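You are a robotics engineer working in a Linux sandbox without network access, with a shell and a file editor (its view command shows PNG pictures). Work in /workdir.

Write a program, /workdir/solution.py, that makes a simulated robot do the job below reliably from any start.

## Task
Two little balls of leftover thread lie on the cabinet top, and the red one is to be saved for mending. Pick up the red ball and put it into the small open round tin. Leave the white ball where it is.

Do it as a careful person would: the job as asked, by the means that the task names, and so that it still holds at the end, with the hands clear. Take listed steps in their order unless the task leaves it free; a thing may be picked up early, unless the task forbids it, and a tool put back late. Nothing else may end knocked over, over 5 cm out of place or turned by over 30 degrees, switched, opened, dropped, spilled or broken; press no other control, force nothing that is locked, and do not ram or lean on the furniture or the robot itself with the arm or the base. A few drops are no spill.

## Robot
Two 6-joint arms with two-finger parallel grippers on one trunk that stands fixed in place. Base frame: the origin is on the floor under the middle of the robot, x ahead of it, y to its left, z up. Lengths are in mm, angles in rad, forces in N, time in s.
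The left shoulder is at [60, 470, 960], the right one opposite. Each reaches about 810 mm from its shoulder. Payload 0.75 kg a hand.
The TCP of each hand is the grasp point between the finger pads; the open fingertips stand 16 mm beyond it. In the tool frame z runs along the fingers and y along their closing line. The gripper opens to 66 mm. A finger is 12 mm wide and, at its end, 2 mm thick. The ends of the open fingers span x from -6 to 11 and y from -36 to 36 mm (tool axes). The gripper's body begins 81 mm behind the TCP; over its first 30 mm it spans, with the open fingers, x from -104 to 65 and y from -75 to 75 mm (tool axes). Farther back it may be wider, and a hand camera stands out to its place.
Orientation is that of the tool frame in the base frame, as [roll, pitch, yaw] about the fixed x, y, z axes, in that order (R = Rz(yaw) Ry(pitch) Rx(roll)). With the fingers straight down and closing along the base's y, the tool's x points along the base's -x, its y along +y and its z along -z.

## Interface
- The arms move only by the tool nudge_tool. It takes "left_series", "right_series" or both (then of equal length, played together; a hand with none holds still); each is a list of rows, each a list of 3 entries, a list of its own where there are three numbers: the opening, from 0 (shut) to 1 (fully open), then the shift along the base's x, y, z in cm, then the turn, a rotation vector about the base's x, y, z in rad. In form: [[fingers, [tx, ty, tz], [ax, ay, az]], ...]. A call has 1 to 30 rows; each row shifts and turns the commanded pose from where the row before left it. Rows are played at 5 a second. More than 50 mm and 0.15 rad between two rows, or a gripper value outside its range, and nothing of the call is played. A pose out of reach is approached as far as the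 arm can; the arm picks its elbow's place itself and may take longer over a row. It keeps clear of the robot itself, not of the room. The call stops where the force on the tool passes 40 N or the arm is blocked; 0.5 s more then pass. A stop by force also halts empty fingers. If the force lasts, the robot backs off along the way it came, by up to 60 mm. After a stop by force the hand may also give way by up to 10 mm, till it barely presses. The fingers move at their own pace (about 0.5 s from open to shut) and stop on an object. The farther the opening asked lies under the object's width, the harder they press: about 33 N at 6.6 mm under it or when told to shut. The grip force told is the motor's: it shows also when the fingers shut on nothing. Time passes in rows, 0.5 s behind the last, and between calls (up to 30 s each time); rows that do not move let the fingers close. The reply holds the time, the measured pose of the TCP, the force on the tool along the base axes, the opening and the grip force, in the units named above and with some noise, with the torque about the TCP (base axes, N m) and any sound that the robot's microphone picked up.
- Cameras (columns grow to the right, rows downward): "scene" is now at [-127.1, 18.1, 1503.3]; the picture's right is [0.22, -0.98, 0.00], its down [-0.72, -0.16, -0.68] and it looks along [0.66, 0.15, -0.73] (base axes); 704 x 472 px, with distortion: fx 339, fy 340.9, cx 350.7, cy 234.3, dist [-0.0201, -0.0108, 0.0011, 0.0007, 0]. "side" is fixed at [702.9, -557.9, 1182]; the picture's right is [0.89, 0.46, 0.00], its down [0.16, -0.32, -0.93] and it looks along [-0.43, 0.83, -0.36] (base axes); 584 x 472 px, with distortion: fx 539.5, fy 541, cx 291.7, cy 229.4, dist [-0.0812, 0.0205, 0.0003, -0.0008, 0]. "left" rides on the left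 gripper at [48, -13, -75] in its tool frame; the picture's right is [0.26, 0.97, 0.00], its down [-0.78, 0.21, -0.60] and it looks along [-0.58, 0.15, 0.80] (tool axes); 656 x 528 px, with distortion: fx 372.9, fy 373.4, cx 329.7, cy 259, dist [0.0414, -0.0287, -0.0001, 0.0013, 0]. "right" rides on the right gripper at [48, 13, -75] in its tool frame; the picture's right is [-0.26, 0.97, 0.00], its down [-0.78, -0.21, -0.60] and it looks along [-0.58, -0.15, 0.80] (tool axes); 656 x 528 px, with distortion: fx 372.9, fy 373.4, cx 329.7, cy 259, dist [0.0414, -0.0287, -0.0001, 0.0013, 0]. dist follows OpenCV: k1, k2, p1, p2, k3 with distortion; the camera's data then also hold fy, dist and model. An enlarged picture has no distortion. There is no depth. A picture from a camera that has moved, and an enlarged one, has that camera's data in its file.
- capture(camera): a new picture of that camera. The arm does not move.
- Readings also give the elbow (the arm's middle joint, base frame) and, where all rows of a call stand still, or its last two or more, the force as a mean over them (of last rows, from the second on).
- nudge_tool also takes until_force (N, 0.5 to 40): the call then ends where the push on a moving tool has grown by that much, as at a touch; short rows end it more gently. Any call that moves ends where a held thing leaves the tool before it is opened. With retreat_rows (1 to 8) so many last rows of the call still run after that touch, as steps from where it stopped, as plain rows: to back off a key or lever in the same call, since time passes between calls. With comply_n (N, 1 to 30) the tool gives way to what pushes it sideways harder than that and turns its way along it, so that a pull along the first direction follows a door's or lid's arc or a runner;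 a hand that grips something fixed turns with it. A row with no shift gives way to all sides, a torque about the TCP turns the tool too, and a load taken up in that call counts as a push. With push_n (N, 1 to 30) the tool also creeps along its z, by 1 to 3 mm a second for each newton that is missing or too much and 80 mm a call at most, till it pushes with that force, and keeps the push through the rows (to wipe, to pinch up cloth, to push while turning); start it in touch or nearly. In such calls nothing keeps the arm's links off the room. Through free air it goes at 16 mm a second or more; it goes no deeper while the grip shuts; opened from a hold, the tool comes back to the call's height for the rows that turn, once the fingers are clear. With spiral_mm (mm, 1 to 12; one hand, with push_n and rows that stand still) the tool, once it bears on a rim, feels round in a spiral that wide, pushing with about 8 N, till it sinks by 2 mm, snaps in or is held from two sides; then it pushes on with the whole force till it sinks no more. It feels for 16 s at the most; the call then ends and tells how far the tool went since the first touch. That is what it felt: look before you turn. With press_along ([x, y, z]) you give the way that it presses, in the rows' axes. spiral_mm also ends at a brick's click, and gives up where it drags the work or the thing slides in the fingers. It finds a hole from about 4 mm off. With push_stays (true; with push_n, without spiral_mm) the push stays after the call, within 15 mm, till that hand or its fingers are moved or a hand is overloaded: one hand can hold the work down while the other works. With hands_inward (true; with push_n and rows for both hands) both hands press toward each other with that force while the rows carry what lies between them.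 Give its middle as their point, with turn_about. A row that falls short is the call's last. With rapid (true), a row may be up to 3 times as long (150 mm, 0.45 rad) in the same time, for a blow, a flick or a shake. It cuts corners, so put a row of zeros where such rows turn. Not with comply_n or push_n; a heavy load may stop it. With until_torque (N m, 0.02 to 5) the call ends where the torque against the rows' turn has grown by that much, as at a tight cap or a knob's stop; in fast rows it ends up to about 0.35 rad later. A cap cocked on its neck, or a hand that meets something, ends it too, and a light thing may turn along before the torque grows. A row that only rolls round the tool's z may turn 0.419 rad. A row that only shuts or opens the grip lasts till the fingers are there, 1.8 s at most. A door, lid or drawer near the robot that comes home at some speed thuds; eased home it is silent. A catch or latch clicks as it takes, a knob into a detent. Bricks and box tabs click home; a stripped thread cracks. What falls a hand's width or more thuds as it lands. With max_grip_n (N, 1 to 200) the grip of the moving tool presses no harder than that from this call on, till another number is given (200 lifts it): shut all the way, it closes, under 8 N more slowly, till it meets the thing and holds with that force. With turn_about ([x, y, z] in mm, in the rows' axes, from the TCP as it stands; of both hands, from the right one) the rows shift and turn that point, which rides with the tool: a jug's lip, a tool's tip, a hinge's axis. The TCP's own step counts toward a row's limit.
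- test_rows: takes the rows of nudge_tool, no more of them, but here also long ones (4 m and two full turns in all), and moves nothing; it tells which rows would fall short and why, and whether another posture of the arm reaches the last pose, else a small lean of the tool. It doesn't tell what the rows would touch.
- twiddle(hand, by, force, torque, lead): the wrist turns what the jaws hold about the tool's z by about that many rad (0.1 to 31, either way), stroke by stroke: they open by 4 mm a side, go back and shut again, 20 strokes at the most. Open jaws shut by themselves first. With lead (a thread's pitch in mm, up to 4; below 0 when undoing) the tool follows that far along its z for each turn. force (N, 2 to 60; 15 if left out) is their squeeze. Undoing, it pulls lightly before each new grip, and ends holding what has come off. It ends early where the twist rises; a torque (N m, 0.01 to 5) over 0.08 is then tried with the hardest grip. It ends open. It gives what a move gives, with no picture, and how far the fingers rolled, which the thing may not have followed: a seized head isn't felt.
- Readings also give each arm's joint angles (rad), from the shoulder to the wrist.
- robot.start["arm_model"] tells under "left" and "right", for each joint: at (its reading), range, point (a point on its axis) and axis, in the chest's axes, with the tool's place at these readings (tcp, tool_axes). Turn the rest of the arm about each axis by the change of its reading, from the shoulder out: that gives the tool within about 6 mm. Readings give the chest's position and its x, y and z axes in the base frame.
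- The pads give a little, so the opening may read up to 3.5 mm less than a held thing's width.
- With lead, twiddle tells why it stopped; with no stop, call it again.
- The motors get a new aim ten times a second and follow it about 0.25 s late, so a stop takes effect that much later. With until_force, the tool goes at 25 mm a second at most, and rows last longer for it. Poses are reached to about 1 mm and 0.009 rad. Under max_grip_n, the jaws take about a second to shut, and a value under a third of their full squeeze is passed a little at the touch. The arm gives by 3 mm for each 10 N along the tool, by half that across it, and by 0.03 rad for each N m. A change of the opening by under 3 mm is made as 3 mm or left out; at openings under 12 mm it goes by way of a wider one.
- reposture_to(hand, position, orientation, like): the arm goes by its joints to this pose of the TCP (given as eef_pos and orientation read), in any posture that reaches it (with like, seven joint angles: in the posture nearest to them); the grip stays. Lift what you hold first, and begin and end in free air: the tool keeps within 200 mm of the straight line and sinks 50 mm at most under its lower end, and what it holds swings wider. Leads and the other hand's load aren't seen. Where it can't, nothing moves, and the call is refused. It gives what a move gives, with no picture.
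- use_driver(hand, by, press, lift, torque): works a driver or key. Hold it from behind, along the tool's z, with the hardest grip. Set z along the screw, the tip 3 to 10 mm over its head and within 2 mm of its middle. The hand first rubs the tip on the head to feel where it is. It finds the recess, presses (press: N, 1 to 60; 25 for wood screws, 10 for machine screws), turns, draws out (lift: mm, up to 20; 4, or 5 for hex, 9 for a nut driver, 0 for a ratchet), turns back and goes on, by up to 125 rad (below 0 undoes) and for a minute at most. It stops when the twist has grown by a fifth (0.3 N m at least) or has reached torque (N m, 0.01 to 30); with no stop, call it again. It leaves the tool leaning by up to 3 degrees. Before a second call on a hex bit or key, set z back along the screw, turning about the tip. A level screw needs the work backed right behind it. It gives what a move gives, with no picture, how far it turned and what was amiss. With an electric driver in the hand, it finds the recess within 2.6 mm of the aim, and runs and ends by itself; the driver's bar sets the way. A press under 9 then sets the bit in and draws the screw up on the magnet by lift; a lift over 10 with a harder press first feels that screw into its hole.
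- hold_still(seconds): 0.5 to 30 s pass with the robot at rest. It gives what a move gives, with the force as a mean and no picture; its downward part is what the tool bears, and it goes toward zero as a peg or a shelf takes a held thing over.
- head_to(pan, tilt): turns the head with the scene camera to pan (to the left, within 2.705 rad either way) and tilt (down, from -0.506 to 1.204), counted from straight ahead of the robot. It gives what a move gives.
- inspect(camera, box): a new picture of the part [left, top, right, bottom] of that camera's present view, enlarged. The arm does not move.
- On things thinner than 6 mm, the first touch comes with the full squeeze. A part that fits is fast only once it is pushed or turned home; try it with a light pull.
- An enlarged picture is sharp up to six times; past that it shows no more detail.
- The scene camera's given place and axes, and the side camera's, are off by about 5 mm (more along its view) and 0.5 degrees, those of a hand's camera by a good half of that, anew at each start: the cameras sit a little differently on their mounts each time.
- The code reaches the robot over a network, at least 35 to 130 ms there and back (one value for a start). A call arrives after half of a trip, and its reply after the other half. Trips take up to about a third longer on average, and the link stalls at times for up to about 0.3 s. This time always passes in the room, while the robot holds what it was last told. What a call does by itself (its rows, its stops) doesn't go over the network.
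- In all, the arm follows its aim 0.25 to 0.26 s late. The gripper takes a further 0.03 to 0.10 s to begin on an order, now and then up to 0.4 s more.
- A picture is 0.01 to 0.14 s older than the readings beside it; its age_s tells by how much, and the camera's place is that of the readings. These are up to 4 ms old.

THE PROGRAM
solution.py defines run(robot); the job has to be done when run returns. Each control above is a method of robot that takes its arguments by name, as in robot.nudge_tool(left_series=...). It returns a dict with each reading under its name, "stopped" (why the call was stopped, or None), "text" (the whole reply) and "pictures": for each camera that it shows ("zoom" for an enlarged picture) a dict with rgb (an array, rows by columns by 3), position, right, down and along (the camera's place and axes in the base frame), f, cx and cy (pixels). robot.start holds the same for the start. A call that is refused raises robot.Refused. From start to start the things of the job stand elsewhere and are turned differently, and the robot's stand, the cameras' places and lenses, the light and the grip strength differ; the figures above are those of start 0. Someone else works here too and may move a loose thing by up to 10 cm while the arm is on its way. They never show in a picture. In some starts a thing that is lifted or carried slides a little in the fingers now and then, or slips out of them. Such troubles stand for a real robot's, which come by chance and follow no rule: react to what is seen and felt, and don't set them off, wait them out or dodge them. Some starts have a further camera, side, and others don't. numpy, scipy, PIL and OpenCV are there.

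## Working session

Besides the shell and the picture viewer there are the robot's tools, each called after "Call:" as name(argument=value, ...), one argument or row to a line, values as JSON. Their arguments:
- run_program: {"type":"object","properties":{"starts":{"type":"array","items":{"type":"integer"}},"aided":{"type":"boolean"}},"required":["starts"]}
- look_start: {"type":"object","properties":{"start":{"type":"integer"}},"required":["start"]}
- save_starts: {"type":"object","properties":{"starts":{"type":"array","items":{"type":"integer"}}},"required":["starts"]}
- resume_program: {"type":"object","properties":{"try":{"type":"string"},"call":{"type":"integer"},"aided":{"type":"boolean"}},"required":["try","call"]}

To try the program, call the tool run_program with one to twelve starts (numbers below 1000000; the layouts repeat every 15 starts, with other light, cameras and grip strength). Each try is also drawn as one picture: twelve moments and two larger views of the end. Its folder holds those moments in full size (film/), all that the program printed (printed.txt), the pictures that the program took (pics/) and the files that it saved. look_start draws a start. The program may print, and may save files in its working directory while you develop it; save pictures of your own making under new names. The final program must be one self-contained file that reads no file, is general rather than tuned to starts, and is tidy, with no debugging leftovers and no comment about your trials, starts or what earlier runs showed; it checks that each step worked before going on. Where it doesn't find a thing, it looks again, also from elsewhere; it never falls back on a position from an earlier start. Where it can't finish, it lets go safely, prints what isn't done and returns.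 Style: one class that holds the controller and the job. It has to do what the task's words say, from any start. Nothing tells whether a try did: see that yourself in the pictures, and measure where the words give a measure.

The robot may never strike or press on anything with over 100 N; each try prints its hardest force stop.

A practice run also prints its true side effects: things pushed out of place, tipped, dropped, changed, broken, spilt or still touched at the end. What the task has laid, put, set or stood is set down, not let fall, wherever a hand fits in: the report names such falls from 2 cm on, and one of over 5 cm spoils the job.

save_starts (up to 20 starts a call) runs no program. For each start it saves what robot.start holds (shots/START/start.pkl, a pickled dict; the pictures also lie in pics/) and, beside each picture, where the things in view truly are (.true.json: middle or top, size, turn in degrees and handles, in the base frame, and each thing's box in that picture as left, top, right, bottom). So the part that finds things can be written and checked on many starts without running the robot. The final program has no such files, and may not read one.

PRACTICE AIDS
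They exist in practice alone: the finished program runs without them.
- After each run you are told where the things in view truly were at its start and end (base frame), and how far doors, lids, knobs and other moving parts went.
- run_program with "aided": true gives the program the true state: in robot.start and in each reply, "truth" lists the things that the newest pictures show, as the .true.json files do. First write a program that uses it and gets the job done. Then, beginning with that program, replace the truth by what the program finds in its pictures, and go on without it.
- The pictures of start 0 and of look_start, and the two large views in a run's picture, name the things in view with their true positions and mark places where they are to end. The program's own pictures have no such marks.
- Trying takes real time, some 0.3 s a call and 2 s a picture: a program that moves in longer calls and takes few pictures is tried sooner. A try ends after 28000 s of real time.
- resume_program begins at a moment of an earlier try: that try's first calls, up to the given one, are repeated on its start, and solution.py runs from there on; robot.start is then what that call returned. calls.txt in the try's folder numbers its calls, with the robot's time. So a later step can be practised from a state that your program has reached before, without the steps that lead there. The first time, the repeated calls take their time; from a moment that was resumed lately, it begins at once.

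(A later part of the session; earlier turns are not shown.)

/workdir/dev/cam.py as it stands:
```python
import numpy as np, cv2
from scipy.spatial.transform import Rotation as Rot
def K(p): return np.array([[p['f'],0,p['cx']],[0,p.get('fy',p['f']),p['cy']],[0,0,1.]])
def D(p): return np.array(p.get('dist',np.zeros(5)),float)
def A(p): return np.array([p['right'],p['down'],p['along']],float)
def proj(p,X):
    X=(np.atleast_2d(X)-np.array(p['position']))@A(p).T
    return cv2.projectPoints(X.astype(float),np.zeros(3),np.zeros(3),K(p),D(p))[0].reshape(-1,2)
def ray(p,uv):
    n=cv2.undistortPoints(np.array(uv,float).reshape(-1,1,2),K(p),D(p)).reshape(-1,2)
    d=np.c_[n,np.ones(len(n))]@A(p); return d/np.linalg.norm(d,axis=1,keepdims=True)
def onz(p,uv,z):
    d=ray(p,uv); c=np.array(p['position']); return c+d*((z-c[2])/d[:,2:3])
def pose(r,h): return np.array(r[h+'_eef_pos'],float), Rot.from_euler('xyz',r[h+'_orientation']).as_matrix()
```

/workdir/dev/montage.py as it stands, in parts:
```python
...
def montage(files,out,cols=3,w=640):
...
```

View /workdir/dev/m1.png

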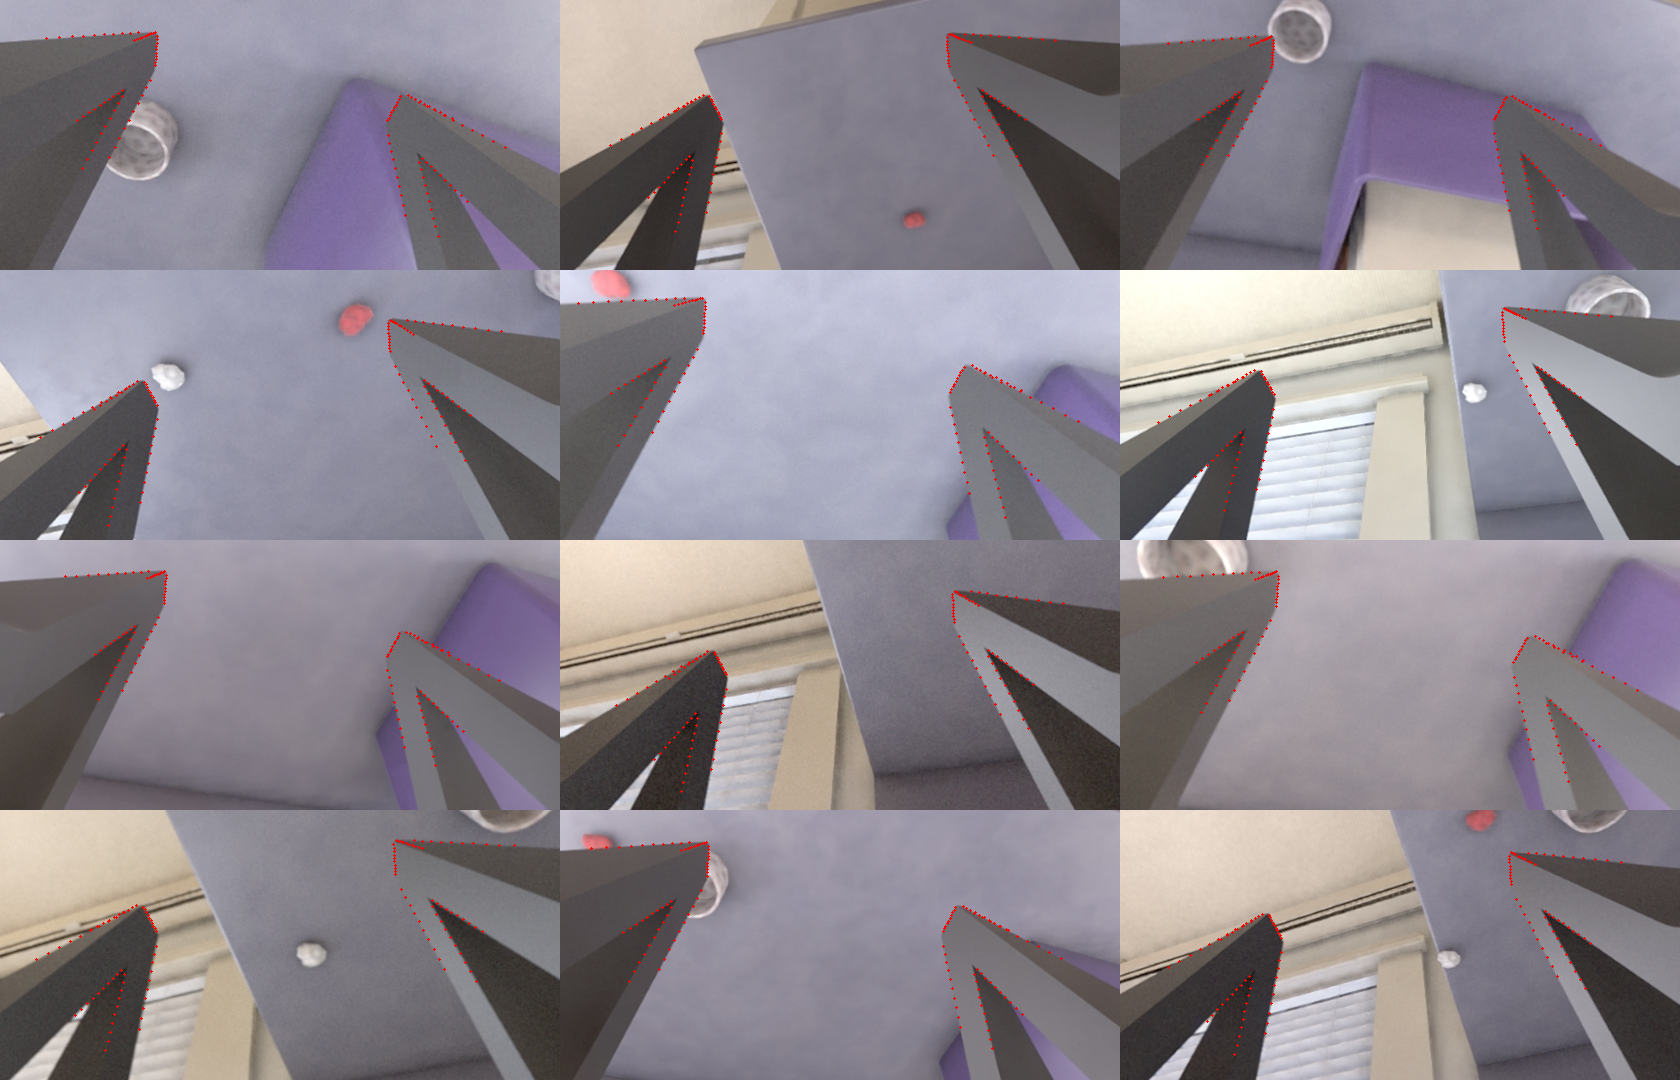

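```bash
cd /workdir; cat > dev/tinfit.py <<'E'
import pickle,sys; sys.path.insert(0,'dev')
from cam import *; from montage import montage
np.set_printoptions(precision=1,suppress=True,linewidth=200)
camt=pickle.load(open('dev/camt.pkl','rb'))
def samp(L,u):
    sh=u.shape[:-1]; return cv2.remap(L,u.reshape(-1,u.shape[-2],2).astype(np.float32),None,cv2.INTER_LINEAR,borderMode=cv2.BORDER_REPLICATE).reshape(sh)
a=np.linspace(0,2*np.pi,64,endpoint=False); ring=np.c_[np.cos(a),np.sin(a),0*a]
ims=[]
for d,s,tin in(('runs/004_start0',0,(565,150,812)),('runs/004_start4',4,(416,-60,812))):
    log,moves,am=pickle.load(open(d+'/log.pkl','rb'))
    for name,h,p,r in log:
        P,R=pose(r,h); c=p['position']+R@camt[s,h]
        im=cv2.undistort(p['rgb'],K(p),D(p)); L=np.log(im.astype(np.float32).mean(2)+8)
        def pr(X):
            x=(X-c)@A(p).T@K(p).T; return x[...,:2]/x[...,2:]
        best=np.array(tin,float)
        for step,n,eps,bl in((2,7,1.5,1.5),(.6,5,1,1.),(.2,5,.7,.8)):
            g=np.arange(-n,n+1)*step; ray=(best-c)/abs(best[2]-c[2])
            G=np.stack(np.meshgrid(g,g,g),-1).reshape(-1,3); G=best+G*[1,1,0]+2*G[:,2:]*ray
            B=cv2.GaussianBlur(L,(0,0),bl)
            f=lambda rad: samp(B,pr(G[:,None]+ring*rad))
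            sc=(np.tanh((f(27+eps)-f(27-eps))*2)+np.tanh((f(30-eps)-f(30+eps))*2)).mean(1)
            best=G[sc.argmax()]
        sh=np.array([60,470 if h=='left' else -470]); v=np.array(tin[:2])-sh; v=v/np.linalg.norm(v); e=best-tin
        print(s,f'{name:5s}','radial %.1f tang %.1f z %.1f'%(e[:2]@v,e[:2]@[-v[1],v[0]],e[2]),'score',sc.max().round(2))
        im=im[...,::-1].copy()
        for rad in(27,30):
            for u in pr(best+ring*rad): cv2.circle(im,(int(round(u[0])),int(round(u[1]))),1,(0,0,255),-1)
        ims.append(im[:330,130:530])
montage([ims[i] for i in(0,1,3,9,12,15,16,18,25,28)],'dev/m1.png',5,380)
E
time python3 dev/tinfit.py; python3 - <<'E'
import sys,pickle; sys.path.insert(0,'/workdir/dev')
from cam import *
d=pickle.load(open('/workdir/shots/0/start.pkl','rb'))
a,b=d['pictures']['scene'],d['pictures']['side']
def tri(pa,ua,pb,ub):
    M=np.zeros((3,3));v=np.zeros(3)
    for p,u in((pa,ua),(pb,ub)):
        r=ray(p,u)[0];N=np.eye(3)-np.outer(r,r);M+=N;v+=N@p['position']
    return np.linalg.solve(M,v)
print('platform corner',tri(a,(133,291),b,(315,176)))
for z in(845,855): print(z,onz(a,[(400,352),(600,393)],z))
E
```

```text
0 a     radial 3.3 tang -2.7 z 0.4 score 1.19
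0 b     radial 4.1 tang 0.7 z 0.0 score 1.31
0 c     radial 3.3 tang -1.9 z 0.0 score 1.24
0 t+    radial 1.9 tang -1.7 z -2.0 score 1.18
0 t-    radial 4.2 tang -3.2 z 2.0 score 1.14
0 t0    radial 3.1 tang -3.1 z 0.4 score 1.18
0 u+    radial 3.4 tang -0.8 z 0.4 score 1.31
0 u-    radial 2.4 tang -5.6 z 0.4 score 1.06
0 u0    radial 3.2 tang -2.5 z 0.0 score 1.21
0 spin  radial 3.9 tang -2.7 z -0.8 score 1.21
0 spin  radial 2.3 tang -2.3 z 0.8 score 1.26
0 spin  radial 2.8 tang -2.3 z 0.4 score 1.21
0 lean  radial 2.5 tang -5.5 z 0.4 score 0.9
0 lean  radial 3.1 tang -1.8 z -0.8 score 1.35
0 lean  radial 2.5 tang -3.6 z 0.0 score 1.16
4 a     radial 0.4 tang 0.4 z -0.8 score 1.07
4 b     radial 0.6 tang 0.2 z -1.2 score 1.06
4 c     radial 0.8 tang -0.1 z -1.2 score 1.06
4 t+    radial 1.5 tang -0.4 z -0.8 score 1.03
4 t-    radial -0.5 tang 0.0 z -1.2 score 1.07
4 t0    radial 0.5 tang -0.1 z -0.8 score 0.98
4 u+    radial 0.2 tang -1.0 z -0.8 score 1.15
4 u-    radial 0.5 tang 1.2 z -1.2 score 0.95
4 u0    radial 0.6 tang 0.2 z -0.8 score 1.04
4 spin  radial -0.0 tang -0.4 z -1.2 score 1.1
4 spin  radial 0.7 tang 0.5 z -0.8 score 1.06
4 spin  radial 0.5 tang -0.1 z -0.8 score 1.06
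4 lean  radial 0.3 tang -0.9 z -0.4 score 0.94
4 lean  radial 0.5 tang 1.1 z -0.8 score 1.08
4 lean  radial 0.5 tang 0.4 z -0.8 score 1.01
platform corner [177.76321217 602.13979684 838.23932261]
845 [[ 176.09508491  -14.80359084  845.        ]
 [ 176.70581846 -392.53300104  845.        ]]
855 [[ 171.48935675  -14.30376415  855.        ]
 [ 172.09081286 -386.29522189  855.        ]]
real	0m2.760s
user	0m2.588s
sys	0m0.385s
```

View /workdir/dev/m1.png

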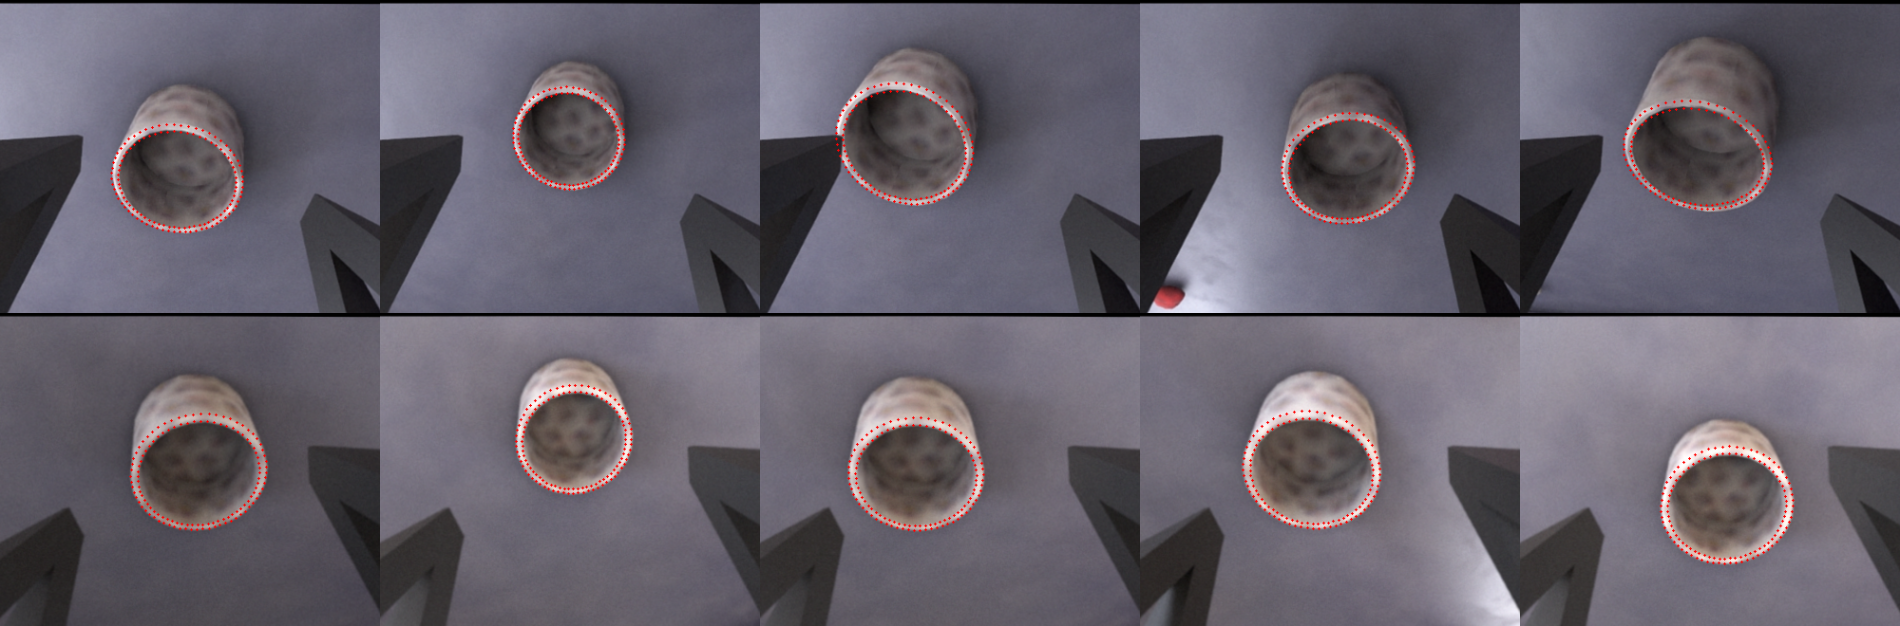

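```bash
cd /workdir; cat > dev/a6.py <<'E'
import pickle,sys; sys.path.insert(0,'dev')
from cam import *; from montage import montage
np.set_printoptions(precision=3,suppress=True,linewidth=200)
log,moves,am=pickle.load(open('runs/004_start0/log.pkl','rb'))
L3=pickle.load(open('runs/003_start0/log.pkl','rb'))
d=pickle.load(open('shots/0/start.pkl','rb'))
ims=[]
for name,h,p,r in [('start','left',d['pictures']['left'],d),log[1],log[12],L3[0]]:
    P,R=pose(r,h); print(name,R.T@p['right'],R.T@p['down'],R.T@p['along'],r['left_orientation'],r['left_joint angles'])
    im=(255*(p['rgb'][...,::-1]/255)**.7).astype(np.uint8).copy()
    def line(a,b,c=(0,255,0)):
        X=np.linspace(a,b,200); X=X[((X-p['position'])@p['along'])>60]; n=(X-p['position'])@A(p).T; X=X[np.hypot(n[:,0],n[:,1])<1.3*n[:,2]]
        if len(X):
            for u in proj(p,X): cv2.circle(im,(int(u[0]),int(u[1])),1,c,-1)
    for x in(800,820,840): line([x,-200,772],[x,500,772])
    line([450,305,772],[690,305,772],(0,0,255)); line([450,305,772],[450,305,972],(0,0,255)); line([690,305,772],[690,305,972],(0,0,255))
    ims.append(im)
montage(ims,'dev/m1.png',2,656)
E
python3 dev/a6.py
```

```text
start [0.255 0.967 0.002] [-0.775  0.206 -0.597] [-0.577  0.151  0.802] [3.134, -0.011, 3.14] [0.635, 0.241, 0.0, 1.463, 0.002, 1.45, 0.634]
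b [0.254 0.967 0.001] [-0.775  0.204 -0.598] [-0.578  0.151  0.802] [-3.128, 0.16, 2.578] [0.56, 0.672, 0.0, 1.038, 0.016, 1.272, -0.009]
lean [0.255 0.967 0.002] [-0.774  0.206 -0.599] [-0.58   0.151  0.801] [-3.126, 0.413, 2.578] [0.56, 0.581, 0.0, 1.445, 0.028, 0.703, -0.026]
lean [0.255 0.967 0.001] [-0.775  0.205 -0.597] [-0.578  0.152  0.802] [-3.142, 0.724, 2.335] [0.805, 0.801, 0.0, 1.182, 0.003, 0.436, -0.005]
```

View /workdir/dev/m1.png

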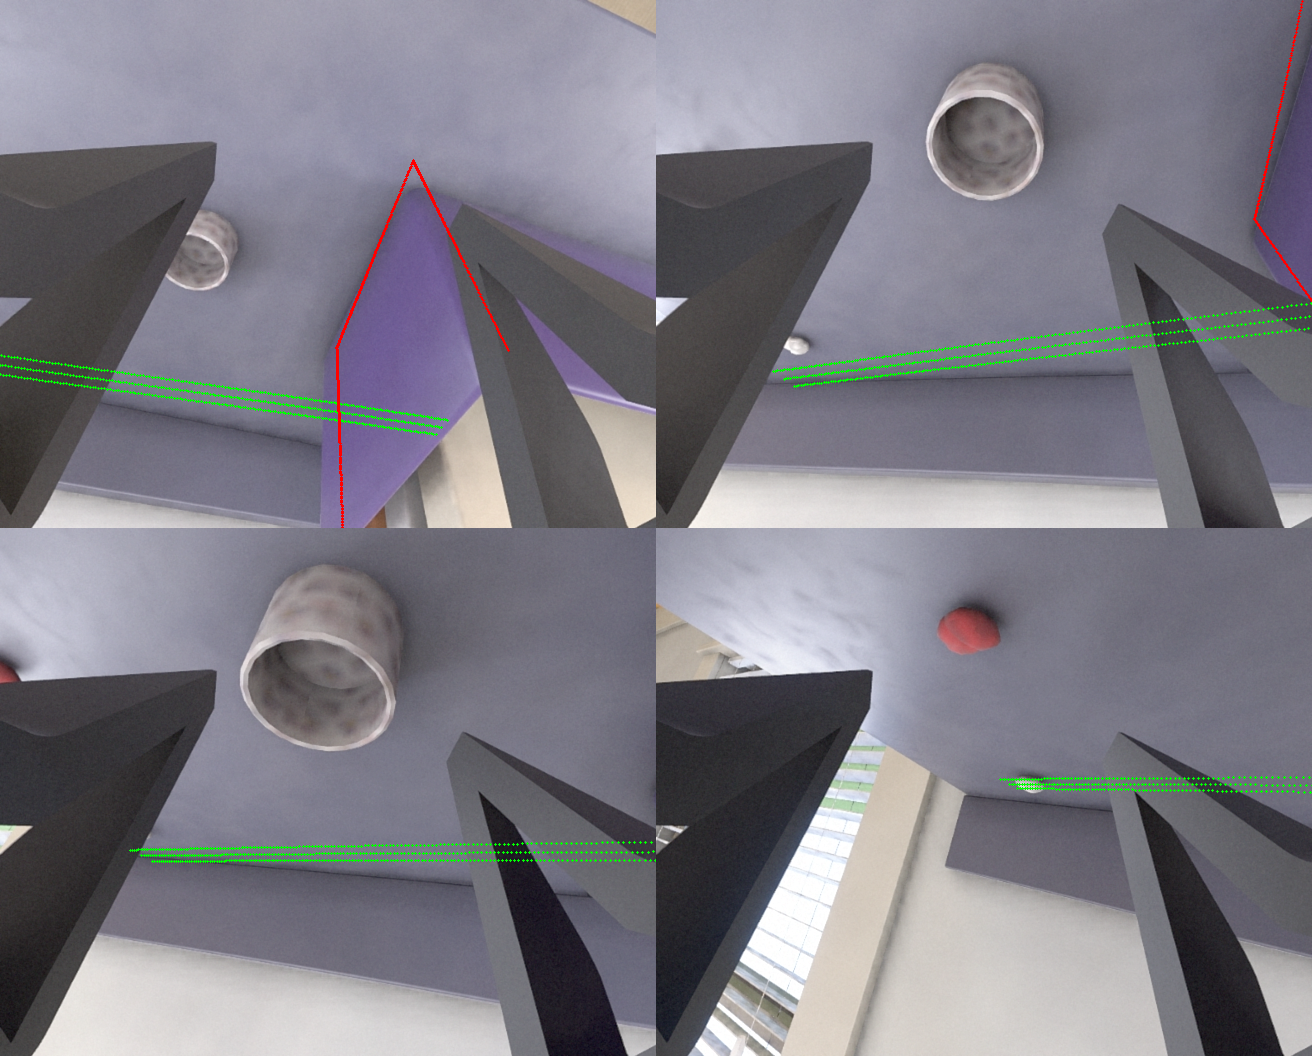

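```bash
cd /workdir; cat > dev/manh.py <<'E'
import pickle,sys; sys.path.insert(0,'dev')
from cam import *
from scipy.optimize import least_squares
np.set_printoptions(precision=0,suppress=True,linewidth=200)
lsd=cv2.createLineSegmentDetector()
def rot_err(p,r,h):
    P,R=pose(r,h)
    im=cv2.undistort(p['rgb'],K(p),D(p)); g=cv2.cvtColor((255*(im/255)**.6).astype(np.uint8),cv2.COLOR_RGB2GRAY)
    m=np.zeros(g.shape,np.uint8); q=dict(p); q['dist']=np.zeros(5); gap=r[h+'_finger_gap']/2
    for sg in(-1,1):
        F=np.array([[x,sg*(gap+y),z] for x,y,z in[(-7,-5,20),(14,-5,20),(14,7,20),(-35,-3,-45),(30,0,-35),(30,35,-35),(-35,35,-45),(-35,0,-70)]])
        cv2.fillConvexPoly(m,cv2.convexHull(proj(q,P+F@R.T).astype(np.int32)),1)
    m[:6]=m[-6:]=1; m[:,:6]=m[:,-6:]=1
    S=lsd.detect(g)[0].reshape(-1,2,2); ln=np.linalg.norm(S[:,0]-S[:,1],axis=1); mid=S.mean(1).astype(int)
    k=(ln>35)&(m[mid[:,1].clip(0,527),mid[:,0].clip(0,655)]==0); S=S[k]; ln=ln[k]
    if len(S)<3: return None
    n=np.cross(ray(q,S[:,0]),ray(q,S[:,1])); n/=np.linalg.norm(n,axis=1,keepdims=True)
    gg=np.arange(-.15,.151,.015); W=np.stack(np.meshgrid(gg,gg,gg),-1).reshape(-1,3)
    e=np.abs(np.einsum('wij,nj->wni',Rot.from_rotvec(W).as_matrix(),n)).min(2)
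    w0=W[((np.exp(-(e/.015)**2)*ln).sum(1)-20*np.linalg.norm(W,axis=1)).argmax()]
    f=lambda w: np.r_[np.abs(Rot.from_rotvec(w).apply(n)).min(1)*np.sqrt(ln/50)/.004,w*3]
    o=least_squares(f,w0,loss='cauchy'); sd=np.sqrt(np.diag(np.linalg.inv(o.jac.T@o.jac)))
    return o.x*1000,R.T@o.x*1000,sd*1000,len(S)
if __name__=='__main__':
    for d in('runs/004_start0','runs/004_start4'):
        log,moves,am=pickle.load(open(d+'/log.pkl','rb'))
        for name,h,p,r in [log[i] for i in (0,1,3,4,9,10,11,12,13)]: print(d[-6:],name,'J6',r[h+'_joint angles'][6],rot_err(p,r,h))
    for name,h,p,r in pickle.load(open('runs/003_start0/log.pkl','rb'))[:6:2]: print(name,rot_err(p,r,h))
    for s in(0,1,2,3,4,5,15,16,17,30):
        d=pickle.load(open(f'shots/{s}/start.pkl','rb'))
        for h in('left','right'): print(s,h,'J6',d[h+'_joint angles'][6],rot_err(d['pictures'][h],d,h))
E
python3 dev/manh.py | sed 's/array//g'
```

```text
start0 a J6 -0.009 (([-39.,  63.,  83.]), ([ 50.,  32., -94.]), ([ 4.,  7., 10.]), 8)
start0 b J6 -0.009 (([-61.,  24.,   2.]), ([ 63., -12., -12.]), ([ 7.,  8., 18.]), 12)
start0 t+ J6 -0.045 (([-44.,  47.,  74.]), ([ 46.,  15., -85.]), ([ 4.,  5., 15.]), 10)
start0 t- J6 0.03 (([-32.,  41.,  95.]), ([  31.,   16., -103.]), ([ 6., 12., 14.]), 12)
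start0 spin J6 -0.614 (([-41.,  44.,  82.]), ([ 42., -12., -92.]), ([3., 3., 6.]), 19)
start0 spin J6 0.593 (([-40.,  33.,  85.]), ([ 25.,  25., -93.]), ([ 4., 10., 10.]), 11)
start0 spin J6 -0.007 (([-41.,  44.,  79.]), ([ 41.,  14., -89.]), ([ 4.,  7., 10.]), 10)
start0 lean J6 -0.026 (([-25., -68., 177.]), ([ -85.,  -73., -155.]), ([3., 2., 8.]), 9)
start0 lean J6 -0.014 (([-103.,  -20.,  -80.]), ([ 76., -71.,  81.]), ([105.,  63., 245.]), 10)
start4 a J6 -0.009 (([  -2.,   34., -106.]), ([ -3.,  22., 109.]), ([ 6.,  7., 22.]), 10)
start4 b J6 -0.01 (([ -3.,  18., -49.]), ([-4., 13., 50.]), ([ 6.,  7., 21.]), 10)
start4 t+ J6 0.024 (([  -1.,    5., -125.]), ([ 23.,   2., 123.]), ([ 4.,  6., 19.]), 11)
start4 t- J6 -0.058 (([  2.,  34., -87.]), ([-8., 19., 91.]), ([ 5.,  6., 20.]), 7)
start4 spin J6 0.59 (([  4., -31., -51.]), ([ 12., -37.,  45.]), ([2., 7., 4.]), 11)
start4 spin J6 -0.618 (([  94.,  -87., -304.]), ([126., -76., 295.]), ([5., 3., 6.]), 10)
start4 spin J6 -0.016 (([ 18.,  -3., -25.]), ([ -4., -16.,  26.]), ([ 4.,  6., 17.]), 10)
start4 lean J6 -0.023 (([22., -5., -5.]), ([ -8., -20.,   9.]), ([2., 4., 4.]), 11)
start4 lean J6 -0.014 (([ 35., -34.,  62.]), ([  2., -48., -63.]), ([5., 5., 6.]), 8)
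lean (([-44.,  71.,  73.]), ([  14.,   17., -109.]), ([2., 2., 8.]), 11)
lean3 (([-46.,  71.,  70.]), ([  12.,   16., -109.]), ([ 2.,  3., 11.]), 10)
grip (([ 25., 157., -12.]), ([ 78., 127., -58.]), ([5., 4., 3.]), 3)
0 left J6 0.634 (([-29.,  44.,  76.]), ([ 30.,  44., -76.]), ([2., 4., 3.]), 6)
0 right J6 1.045 (([51., 97., 55.]), ([-51.,  96., -56.]), ([2., 2., 1.]), 25)
1 left J6 0.639 (([ 29., -52.,  24.]), ([-29., -52., -25.]), ([1., 2., 2.]), 26)
1 right J6 1.004 (([51., 28., -6.]), ([-51.,  28.,   5.]), ([3., 4., 1.]), 8)
2 left J6 0.962 None
2 right J6 0.442 (([-43., -28.,  29.]), ([ 44., -28., -28.]), ([ 3., 22.,  2.]), 47)
3 left J6 0.922 (([107.,  -1., 154.]), ([-106.,    1., -155.]), ([ 99., 332., 178.]), 4)
3 right J6 0.867 (([-41.,  17.,   0.]), ([41., 17., -0.]), ([3., 9., 1.]), 19)
4 left J6 0.953 (([ -12.,   -0., -125.]), ([ 11.,  -2., 125.]), ([ 23., 333.,  23.]), 3)
4 right J6 0.71 (([ -4.,   5., -51.]), ([ 3.,  6., 51.]), ([2., 8., 2.]), 15)
5 left J6 1.098 (([-15.,  31.,  13.]), ([ 15.,  32., -12.]), ([146.,   8., 299.]), 5)
5 right J6 0.693 (([  2.,  15., -82.]), ([-3., 16., 82.]), ([ 2., 12.,  1.]), 31)
15 left J6 0.724 (([-27.,  50.,  74.]), ([ 28.,  50., -73.]), ([2., 4., 2.]), 9)
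15 right J6 0.908 (([ 81., 119.,  33.]), ([-81., 119., -35.]), ([3., 2., 3.]), 10)
16 left J6 0.654 (([ 27., -64.,  14.]), ([-27., -64., -14.]), ([1., 3., 2.]), 25)
16 right J6 0.967 (([ 51.,  31., -11.]), ([-52.,  31.,  10.]), ([2., 4., 1.]), 13)
17 left J6 1.075 (([ 29.,  39., 118.]), ([ -28.,   40., -118.]), ([145.,  15., 286.]), 7)
17 right J6 0.529 (([-41.,  -8.,  48.]), ([ 41.,  -9., -47.]), ([ 2., 17.,  2.]), 38)
30 left J6 0.574 (([-33.,  40.,  81.]), ([ 34.,  41., -80.]), ([2., 5., 3.]), 13)
30 right J6 1.047 (([53., 95., 65.]), ([-53.,  94., -66.]), ([3., 2., 1.]), 24)
```

```bash
cd /workdir; cat > dev/a7.py <<'E'
import pickle,sys,json; sys.path.insert(0,'dev')
from cam import *
np.set_printoptions(precision=1,suppress=True,linewidth=200)
camt=pickle.load(open('dev/camt.pkl','rb'))
for s in (0,15,30,1,16,2,3,4,5,6,7,8):
    d=pickle.load(open(f'shots/{s}/start.pkl','rb'))
    for h in('left','right','scene'):
        p=dict(d['pictures'][h]); out=[]
        for t in json.load(open(f'shots/{s}/pics/000_{h}.true.json'))['things']:
            if 'box' in t and t['name'] in('thread tangle','snap tin'):
                b=np.array(t['box'],float)
                if b[:2].min()<1: continue
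                c=(b[:2]+b[2:])/2; e=c-proj(p,np.array(t['centre']))[0]
                if h!='scene':
                    q=dict(p); q['position']=p['position']+pose(d,h)[1]@camt[s,h]; e2=c-proj(q,np.array(t['centre']))[0]
                    out.append(f'{c.astype(int)} raw {e} cal {e2}')
                else: out.append(f'{e}')
        print(s,h,camt.get((s,h),''),' | '.join(out))
E
python3 dev/a7.py
```

```text
0 left [-2.4 -1.6 -1. ] [201 250] raw [-6.8  3. ] cal [-9.1  5.3]
0 right [ 0.7 -0.8 -1.7] [414 330] raw [-13.8  37.1] cal [-14.2  37.7]
0 scene  [ 1.4 -1.2] | [ 2.7 -2.1]
15 left [-2.5  2.5 -1. ] [221 262] raw [-16.2   6.7] cal [-14.2   9.6]
15 right [ 1.3 -0.   0. ] [434 320] raw [-13.7  32.9] cal [-13.9  31.9] | [651 317] raw [-32.3  59.5] cal [-31.9  58.4]
15 scene  [-2.5  1.5] | [-1.7  1. ]
30 left [ 3.2  2.5 -1.9] [192 224] raw [1.8 7.6] cal [4.1 6.3]
30 right [-1.5 -3.1  3.7] [412 322] raw [-14.1  39. ] cal [-17.   38.4]
30 scene  [-1.7  1. ] | [-1.7  1.2]
1 left [ 0.6  0.3 -5.1] [66 84] raw [ -9.5 -27.8] cal [-12. -27.] | [239 137] raw [ -6.1 -22.9] cal [ -6.6 -21.5]
1 right [ 2.7 -0.1  3.2] [416 159] raw [-13.8  15. ] cal [-15.2  10.4] | [228 217] raw [-12.4  18.3] cal [-13.   13.9] | [635 102] raw [-60.4  14.3] cal [-63.1   9.1]
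1 scene  [-2.7 -2.7] | [-2.1 -2.3] | [-3.1 -1.6]
16 left [-1.5 -1.6  2. ] [63 83] raw [ -8.3 -28.1] cal [ -8.7 -27.5] | [256 141] raw [ -2. -23.] cal [ -3.5 -22.7]
16 right [-0.9  0.6 -1. ] [465 134] raw [-15.8  -0.5] cal [-14.7   0.9] | [270 205] raw [-13.1  13.9] cal [-12.2  15.2] | [659  88] raw [-92.8   9. ] cal [-91.2  10.6]
16 scene  [ 1.5 -1.2] | [ 1.9 -1. ] | [ 1.1 -1.2]
2 left [-4.9  0.5  4.3] [108 122] raw [23.6  5.7] cal [28.2 10.8]
2 right [0.7 0.8 0.6] [604  46] raw [23.2  3.1] cal [23.9  1.8] | [551 134] raw [ 17.4 -13.1] cal [ 18.  -14.2] | [415 233] raw [ 6.6 -0.2] cal [ 7.1 -1.1]
2 scene  [-2.   0.1] | [-1.9 -0.2] | [-0.7 -0.8]
3 left [-1.5 -3.2 -4.8] 
3 right [ 4.6 -1.5  1.1] [380  20] raw [25.5 -7.9] cal [ 22.8 -13.2] | [437  84] raw [25.1 -5.3] cal [22.9 -9.8]
3 scene  [-2.2 -2.3] | [-1.8 -2.8] | [-1.9 -1.7]
4 left [-3.8 -2.1  1.5] [131 111] raw [ -5.6 -15.2] cal [ -7.6 -11.4]
4 right [-1.6 -1.8  2.8] [575  75] raw [ 15.9 -16.6] cal [ 10.9 -14.5] | [371 254] raw [ 9.5 -2.7] cal [ 7.9 -2.8]
4 scene  [-0.7 -3.7] | [-1.4 -3.5] | [-0.3 -4.2]
5 left [-2.6 -0.   0.5] [ 95 140] raw [-11.6 -10.1] cal [-11.1  -7.7] | [207 184] raw [4.9 0. ] cal [4.9 2.1]
5 right [ 2.3 -1.4  1. ] [422 117] raw [10.5  1.6] cal [ 8.6 -0.7] | [535  90] raw [15.7 -8. ] cal [ 13.7 -10.4] | [388 259] raw [18.4  4.8] cal [16.8  3.2]
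5 scene  [3.1 1.2] | [2.6 1.1] | [3.3 0.4]
6 left [-1.3  2.   2.2] [143  94] raw [-12.1 -15.1] cal [ -8.8 -13.7]
6 right [-1.5  2.9  2.2] [371 112] raw [ 4.9 -7.3] cal [ 7.7 -7.3]
6 scene  [-3.1 -1.6] | [-4.3 -1.9] | [-2.7 -2.1]
7 left [ 0.4 -0.7 -1.9] 
7 right [-1.4  0.7 -2.2] [439 327] raw [-2.3  3. ] cal [-1.1  5.3]
7 scene  [0.4 1. ] | [0.9 0.6] | [-1.5  1.1]
8 left [ 4.6 -0.7 -6.3] [343  96] raw [14.2 -2.4] cal [14.8 -6.6]
8 right [ 3.6 -1.7  0.9] [410 235] raw [-11.3   6.3] cal [-13.6   3.3]
8 scene  [ 1.7 -0.2] | [0.8 1.4] | [0.5 0.8]
```

```bash
cd /workdir; cat > dev/base.py <<'E'
import numpy as np, cv2, pickle
from scipy.spatial.transform import Rotation as Rot
np.set_printoptions(precision=1,suppress=True,linewidth=200)
DOWN=np.diag([-1.,1,-1])
IDX=[0,1,3,4,5,6]
PLAY=np.array([2,22,8,2,4,2])*1e-3
def ori(yaw,lean,spin=0): return Rot.from_euler('ZY',[yaw,-lean]).as_matrix()@DOWN@Rot.from_euler('z',spin).as_matrix()
def turn(A,B): return Rot.from_matrix(B@A.T).as_rotvec()
class C:
    def __init__(s,robot):
        s.robot=robot; s.r=robot.start; s.lag={h:np.zeros(6) for h in('left','right')}; s.log=[]; s.moves=[]
        s.m={}
        for h in s.lag:
            m=robot.start['arm_model'][h]; A=np.array(s.r['chest axes']).T; c=np.array(s.r['chest position'])
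            s.m[h]=(np.array(m['at'])[IDX],np.array(m['point'])[IDX]@A.T+c,np.array(m['axis'])[IDX]@A.T,A@m['tcp']+c,Rot.from_matrix(A@np.array(m['tool_axes']).T).as_matrix())
    def pose(s,h): return np.array(s.r[h+'_eef_pos']),Rot.from_euler('xyz',s.r[h+'_orientation']).as_matrix()
    def q(s,h): return np.array(s.r[h+'_joint angles'])[IDX]
    def fk(s,h,q):
        at,pt,ax,tcp,R0=s.m[h]; R=np.eye(3); t=np.zeros(3); P=[];Ax=[]
        for M,p,a in zip(Rot.from_rotvec(ax*(q-at)[:,None]).as_matrix(),pt,ax):
            P.append(R@p+t); Ax.append(R@a); t=t+R@(p-M@p); R=R@M
        X=R@tcp+t; return X,R@R0,np.vstack([np.cross(Ax,X-np.array(P)).T,np.array(Ax).T])
    def ik(s,h,P,R,q):
        for _ in range(30):
            p,r,J=s.fk(h,q); d=np.linalg.solve(J,np.r_[P-p,turn(r,R)]); q=q+d*min(1,.3/(np.abs(d).max()+1e-12))
            if np.abs(d).max()<1e-5: break
        return q
    def go(s,h,P,R,g=1.,step=30,tag='go',tail=1,**kw):
        P=np.array(P,float); p0,R0=s.pose(h); q=s.ik(h,p0,R0,s.q(h)); d=P-p0; w=turn(R0,R)
        n=int(max(1,np.ceil(np.linalg.norm(d)/step),np.ceil(np.linalg.norm(w)/.11)))
        lag=s.lag[h].copy(); aims=[q+lag]
        for k in range(1,n+1):
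            qn=s.ik(h,p0+d*k/n,Rot.from_rotvec(w*k/n).as_matrix()@R0,q)
            lag=np.clip(lag+(qn-q)*PLAY/.001,-PLAY,PLAY)
            if k==1: aims.append(q+lag)
            q=qn; aims.append(q+lag)
        s.lag[h]=lag; poses=[s.fk(h,a)[:2] for a in aims]; rows=[]
        for (a,A),(b,B) in zip(poses,poses[1:]):
            w=turn(A,B); m=int(max(1,np.ceil(np.linalg.norm(b-a)/48),np.ceil(np.linalg.norm(w)/.145)))
            rows+=[[g,list((b-a)/m/10),list(w/m)]]*m
        rows+=[[g,[0,0,0],[0,0,0]]]*tail
        for i in range(0,len(rows),30):
            s.r=s.robot.nudge_tool(**{h+'_series':rows[i:i+30]},**kw)
            if s.r['stopped']: print('STOP',s.r['stopped']); break
        p,r=s.pose(h); s.moves.append((tag,h,P,R,{k:v for k,v in s.r.items() if k!='pictures'}))
        print(f'{tag:8s} d',d,'err',p-P,'mrad',turn(R,r)*1000)
    def shot(s,name,c):
        r=s.robot.capture(camera=c); s.log.append((name,c,r['pictures'][c],{**{k:v for k,v in s.r.items() if k!='pictures'},'truth':r.get('truth')})); return r['pictures'][c]
    def save(s): pickle.dump((s.log,s.moves,s.robot.start['arm_model']),open('log.pkl','wb'))
E
cp dev/base.py solution.py; cat >> solution.py <<'E'
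def run(robot):
    c=C(robot); rng=np.random.default_rng(1)
    park={'left':(230,330,1080),'right':(230,-330,1080)}
    for h,sg in(('left',1),('right',-1)): c.go(h,park[h],ori(-0.69*sg,0))
    c.shot('scene','scene')
    for h,sg in(('left',1),('right',-1)):
        c.go(h,(250,100*sg,1030),ori(-0.69*sg,0))
        for i in range(14):
            P=np.array([rng.uniform(260,430),rng.uniform(-90,90),rng.uniform(900,1030)])
            v=P[:2]-(60,470*sg); hd=np.arctan2(v[1],v[0]); r=np.linalg.norm(v)
            lean=max(0,np.arcsin(np.clip((r-520)/200,0,.8)))+rng.uniform(0,.15)
            sp=rng.uniform(-.3,.3)+hd*rng.uniform(0.3,1)
            R=ori(hd,lean,sp)
            c.go(h,P,R); c.go(h,P,R,tag='fix')
            if i<4:
                for k in range(3):
                    P=P+rng.uniform(-5,5,3); c.go(h,P,R,tag='small')
            c.shot('cal',h)
        c.go(h,(250,100*sg,1030),ori(-0.69*sg,0)); c.go(h,park[h],ori(-0.69*sg,0))
    c.save()
E
```

```text
(no output)
```

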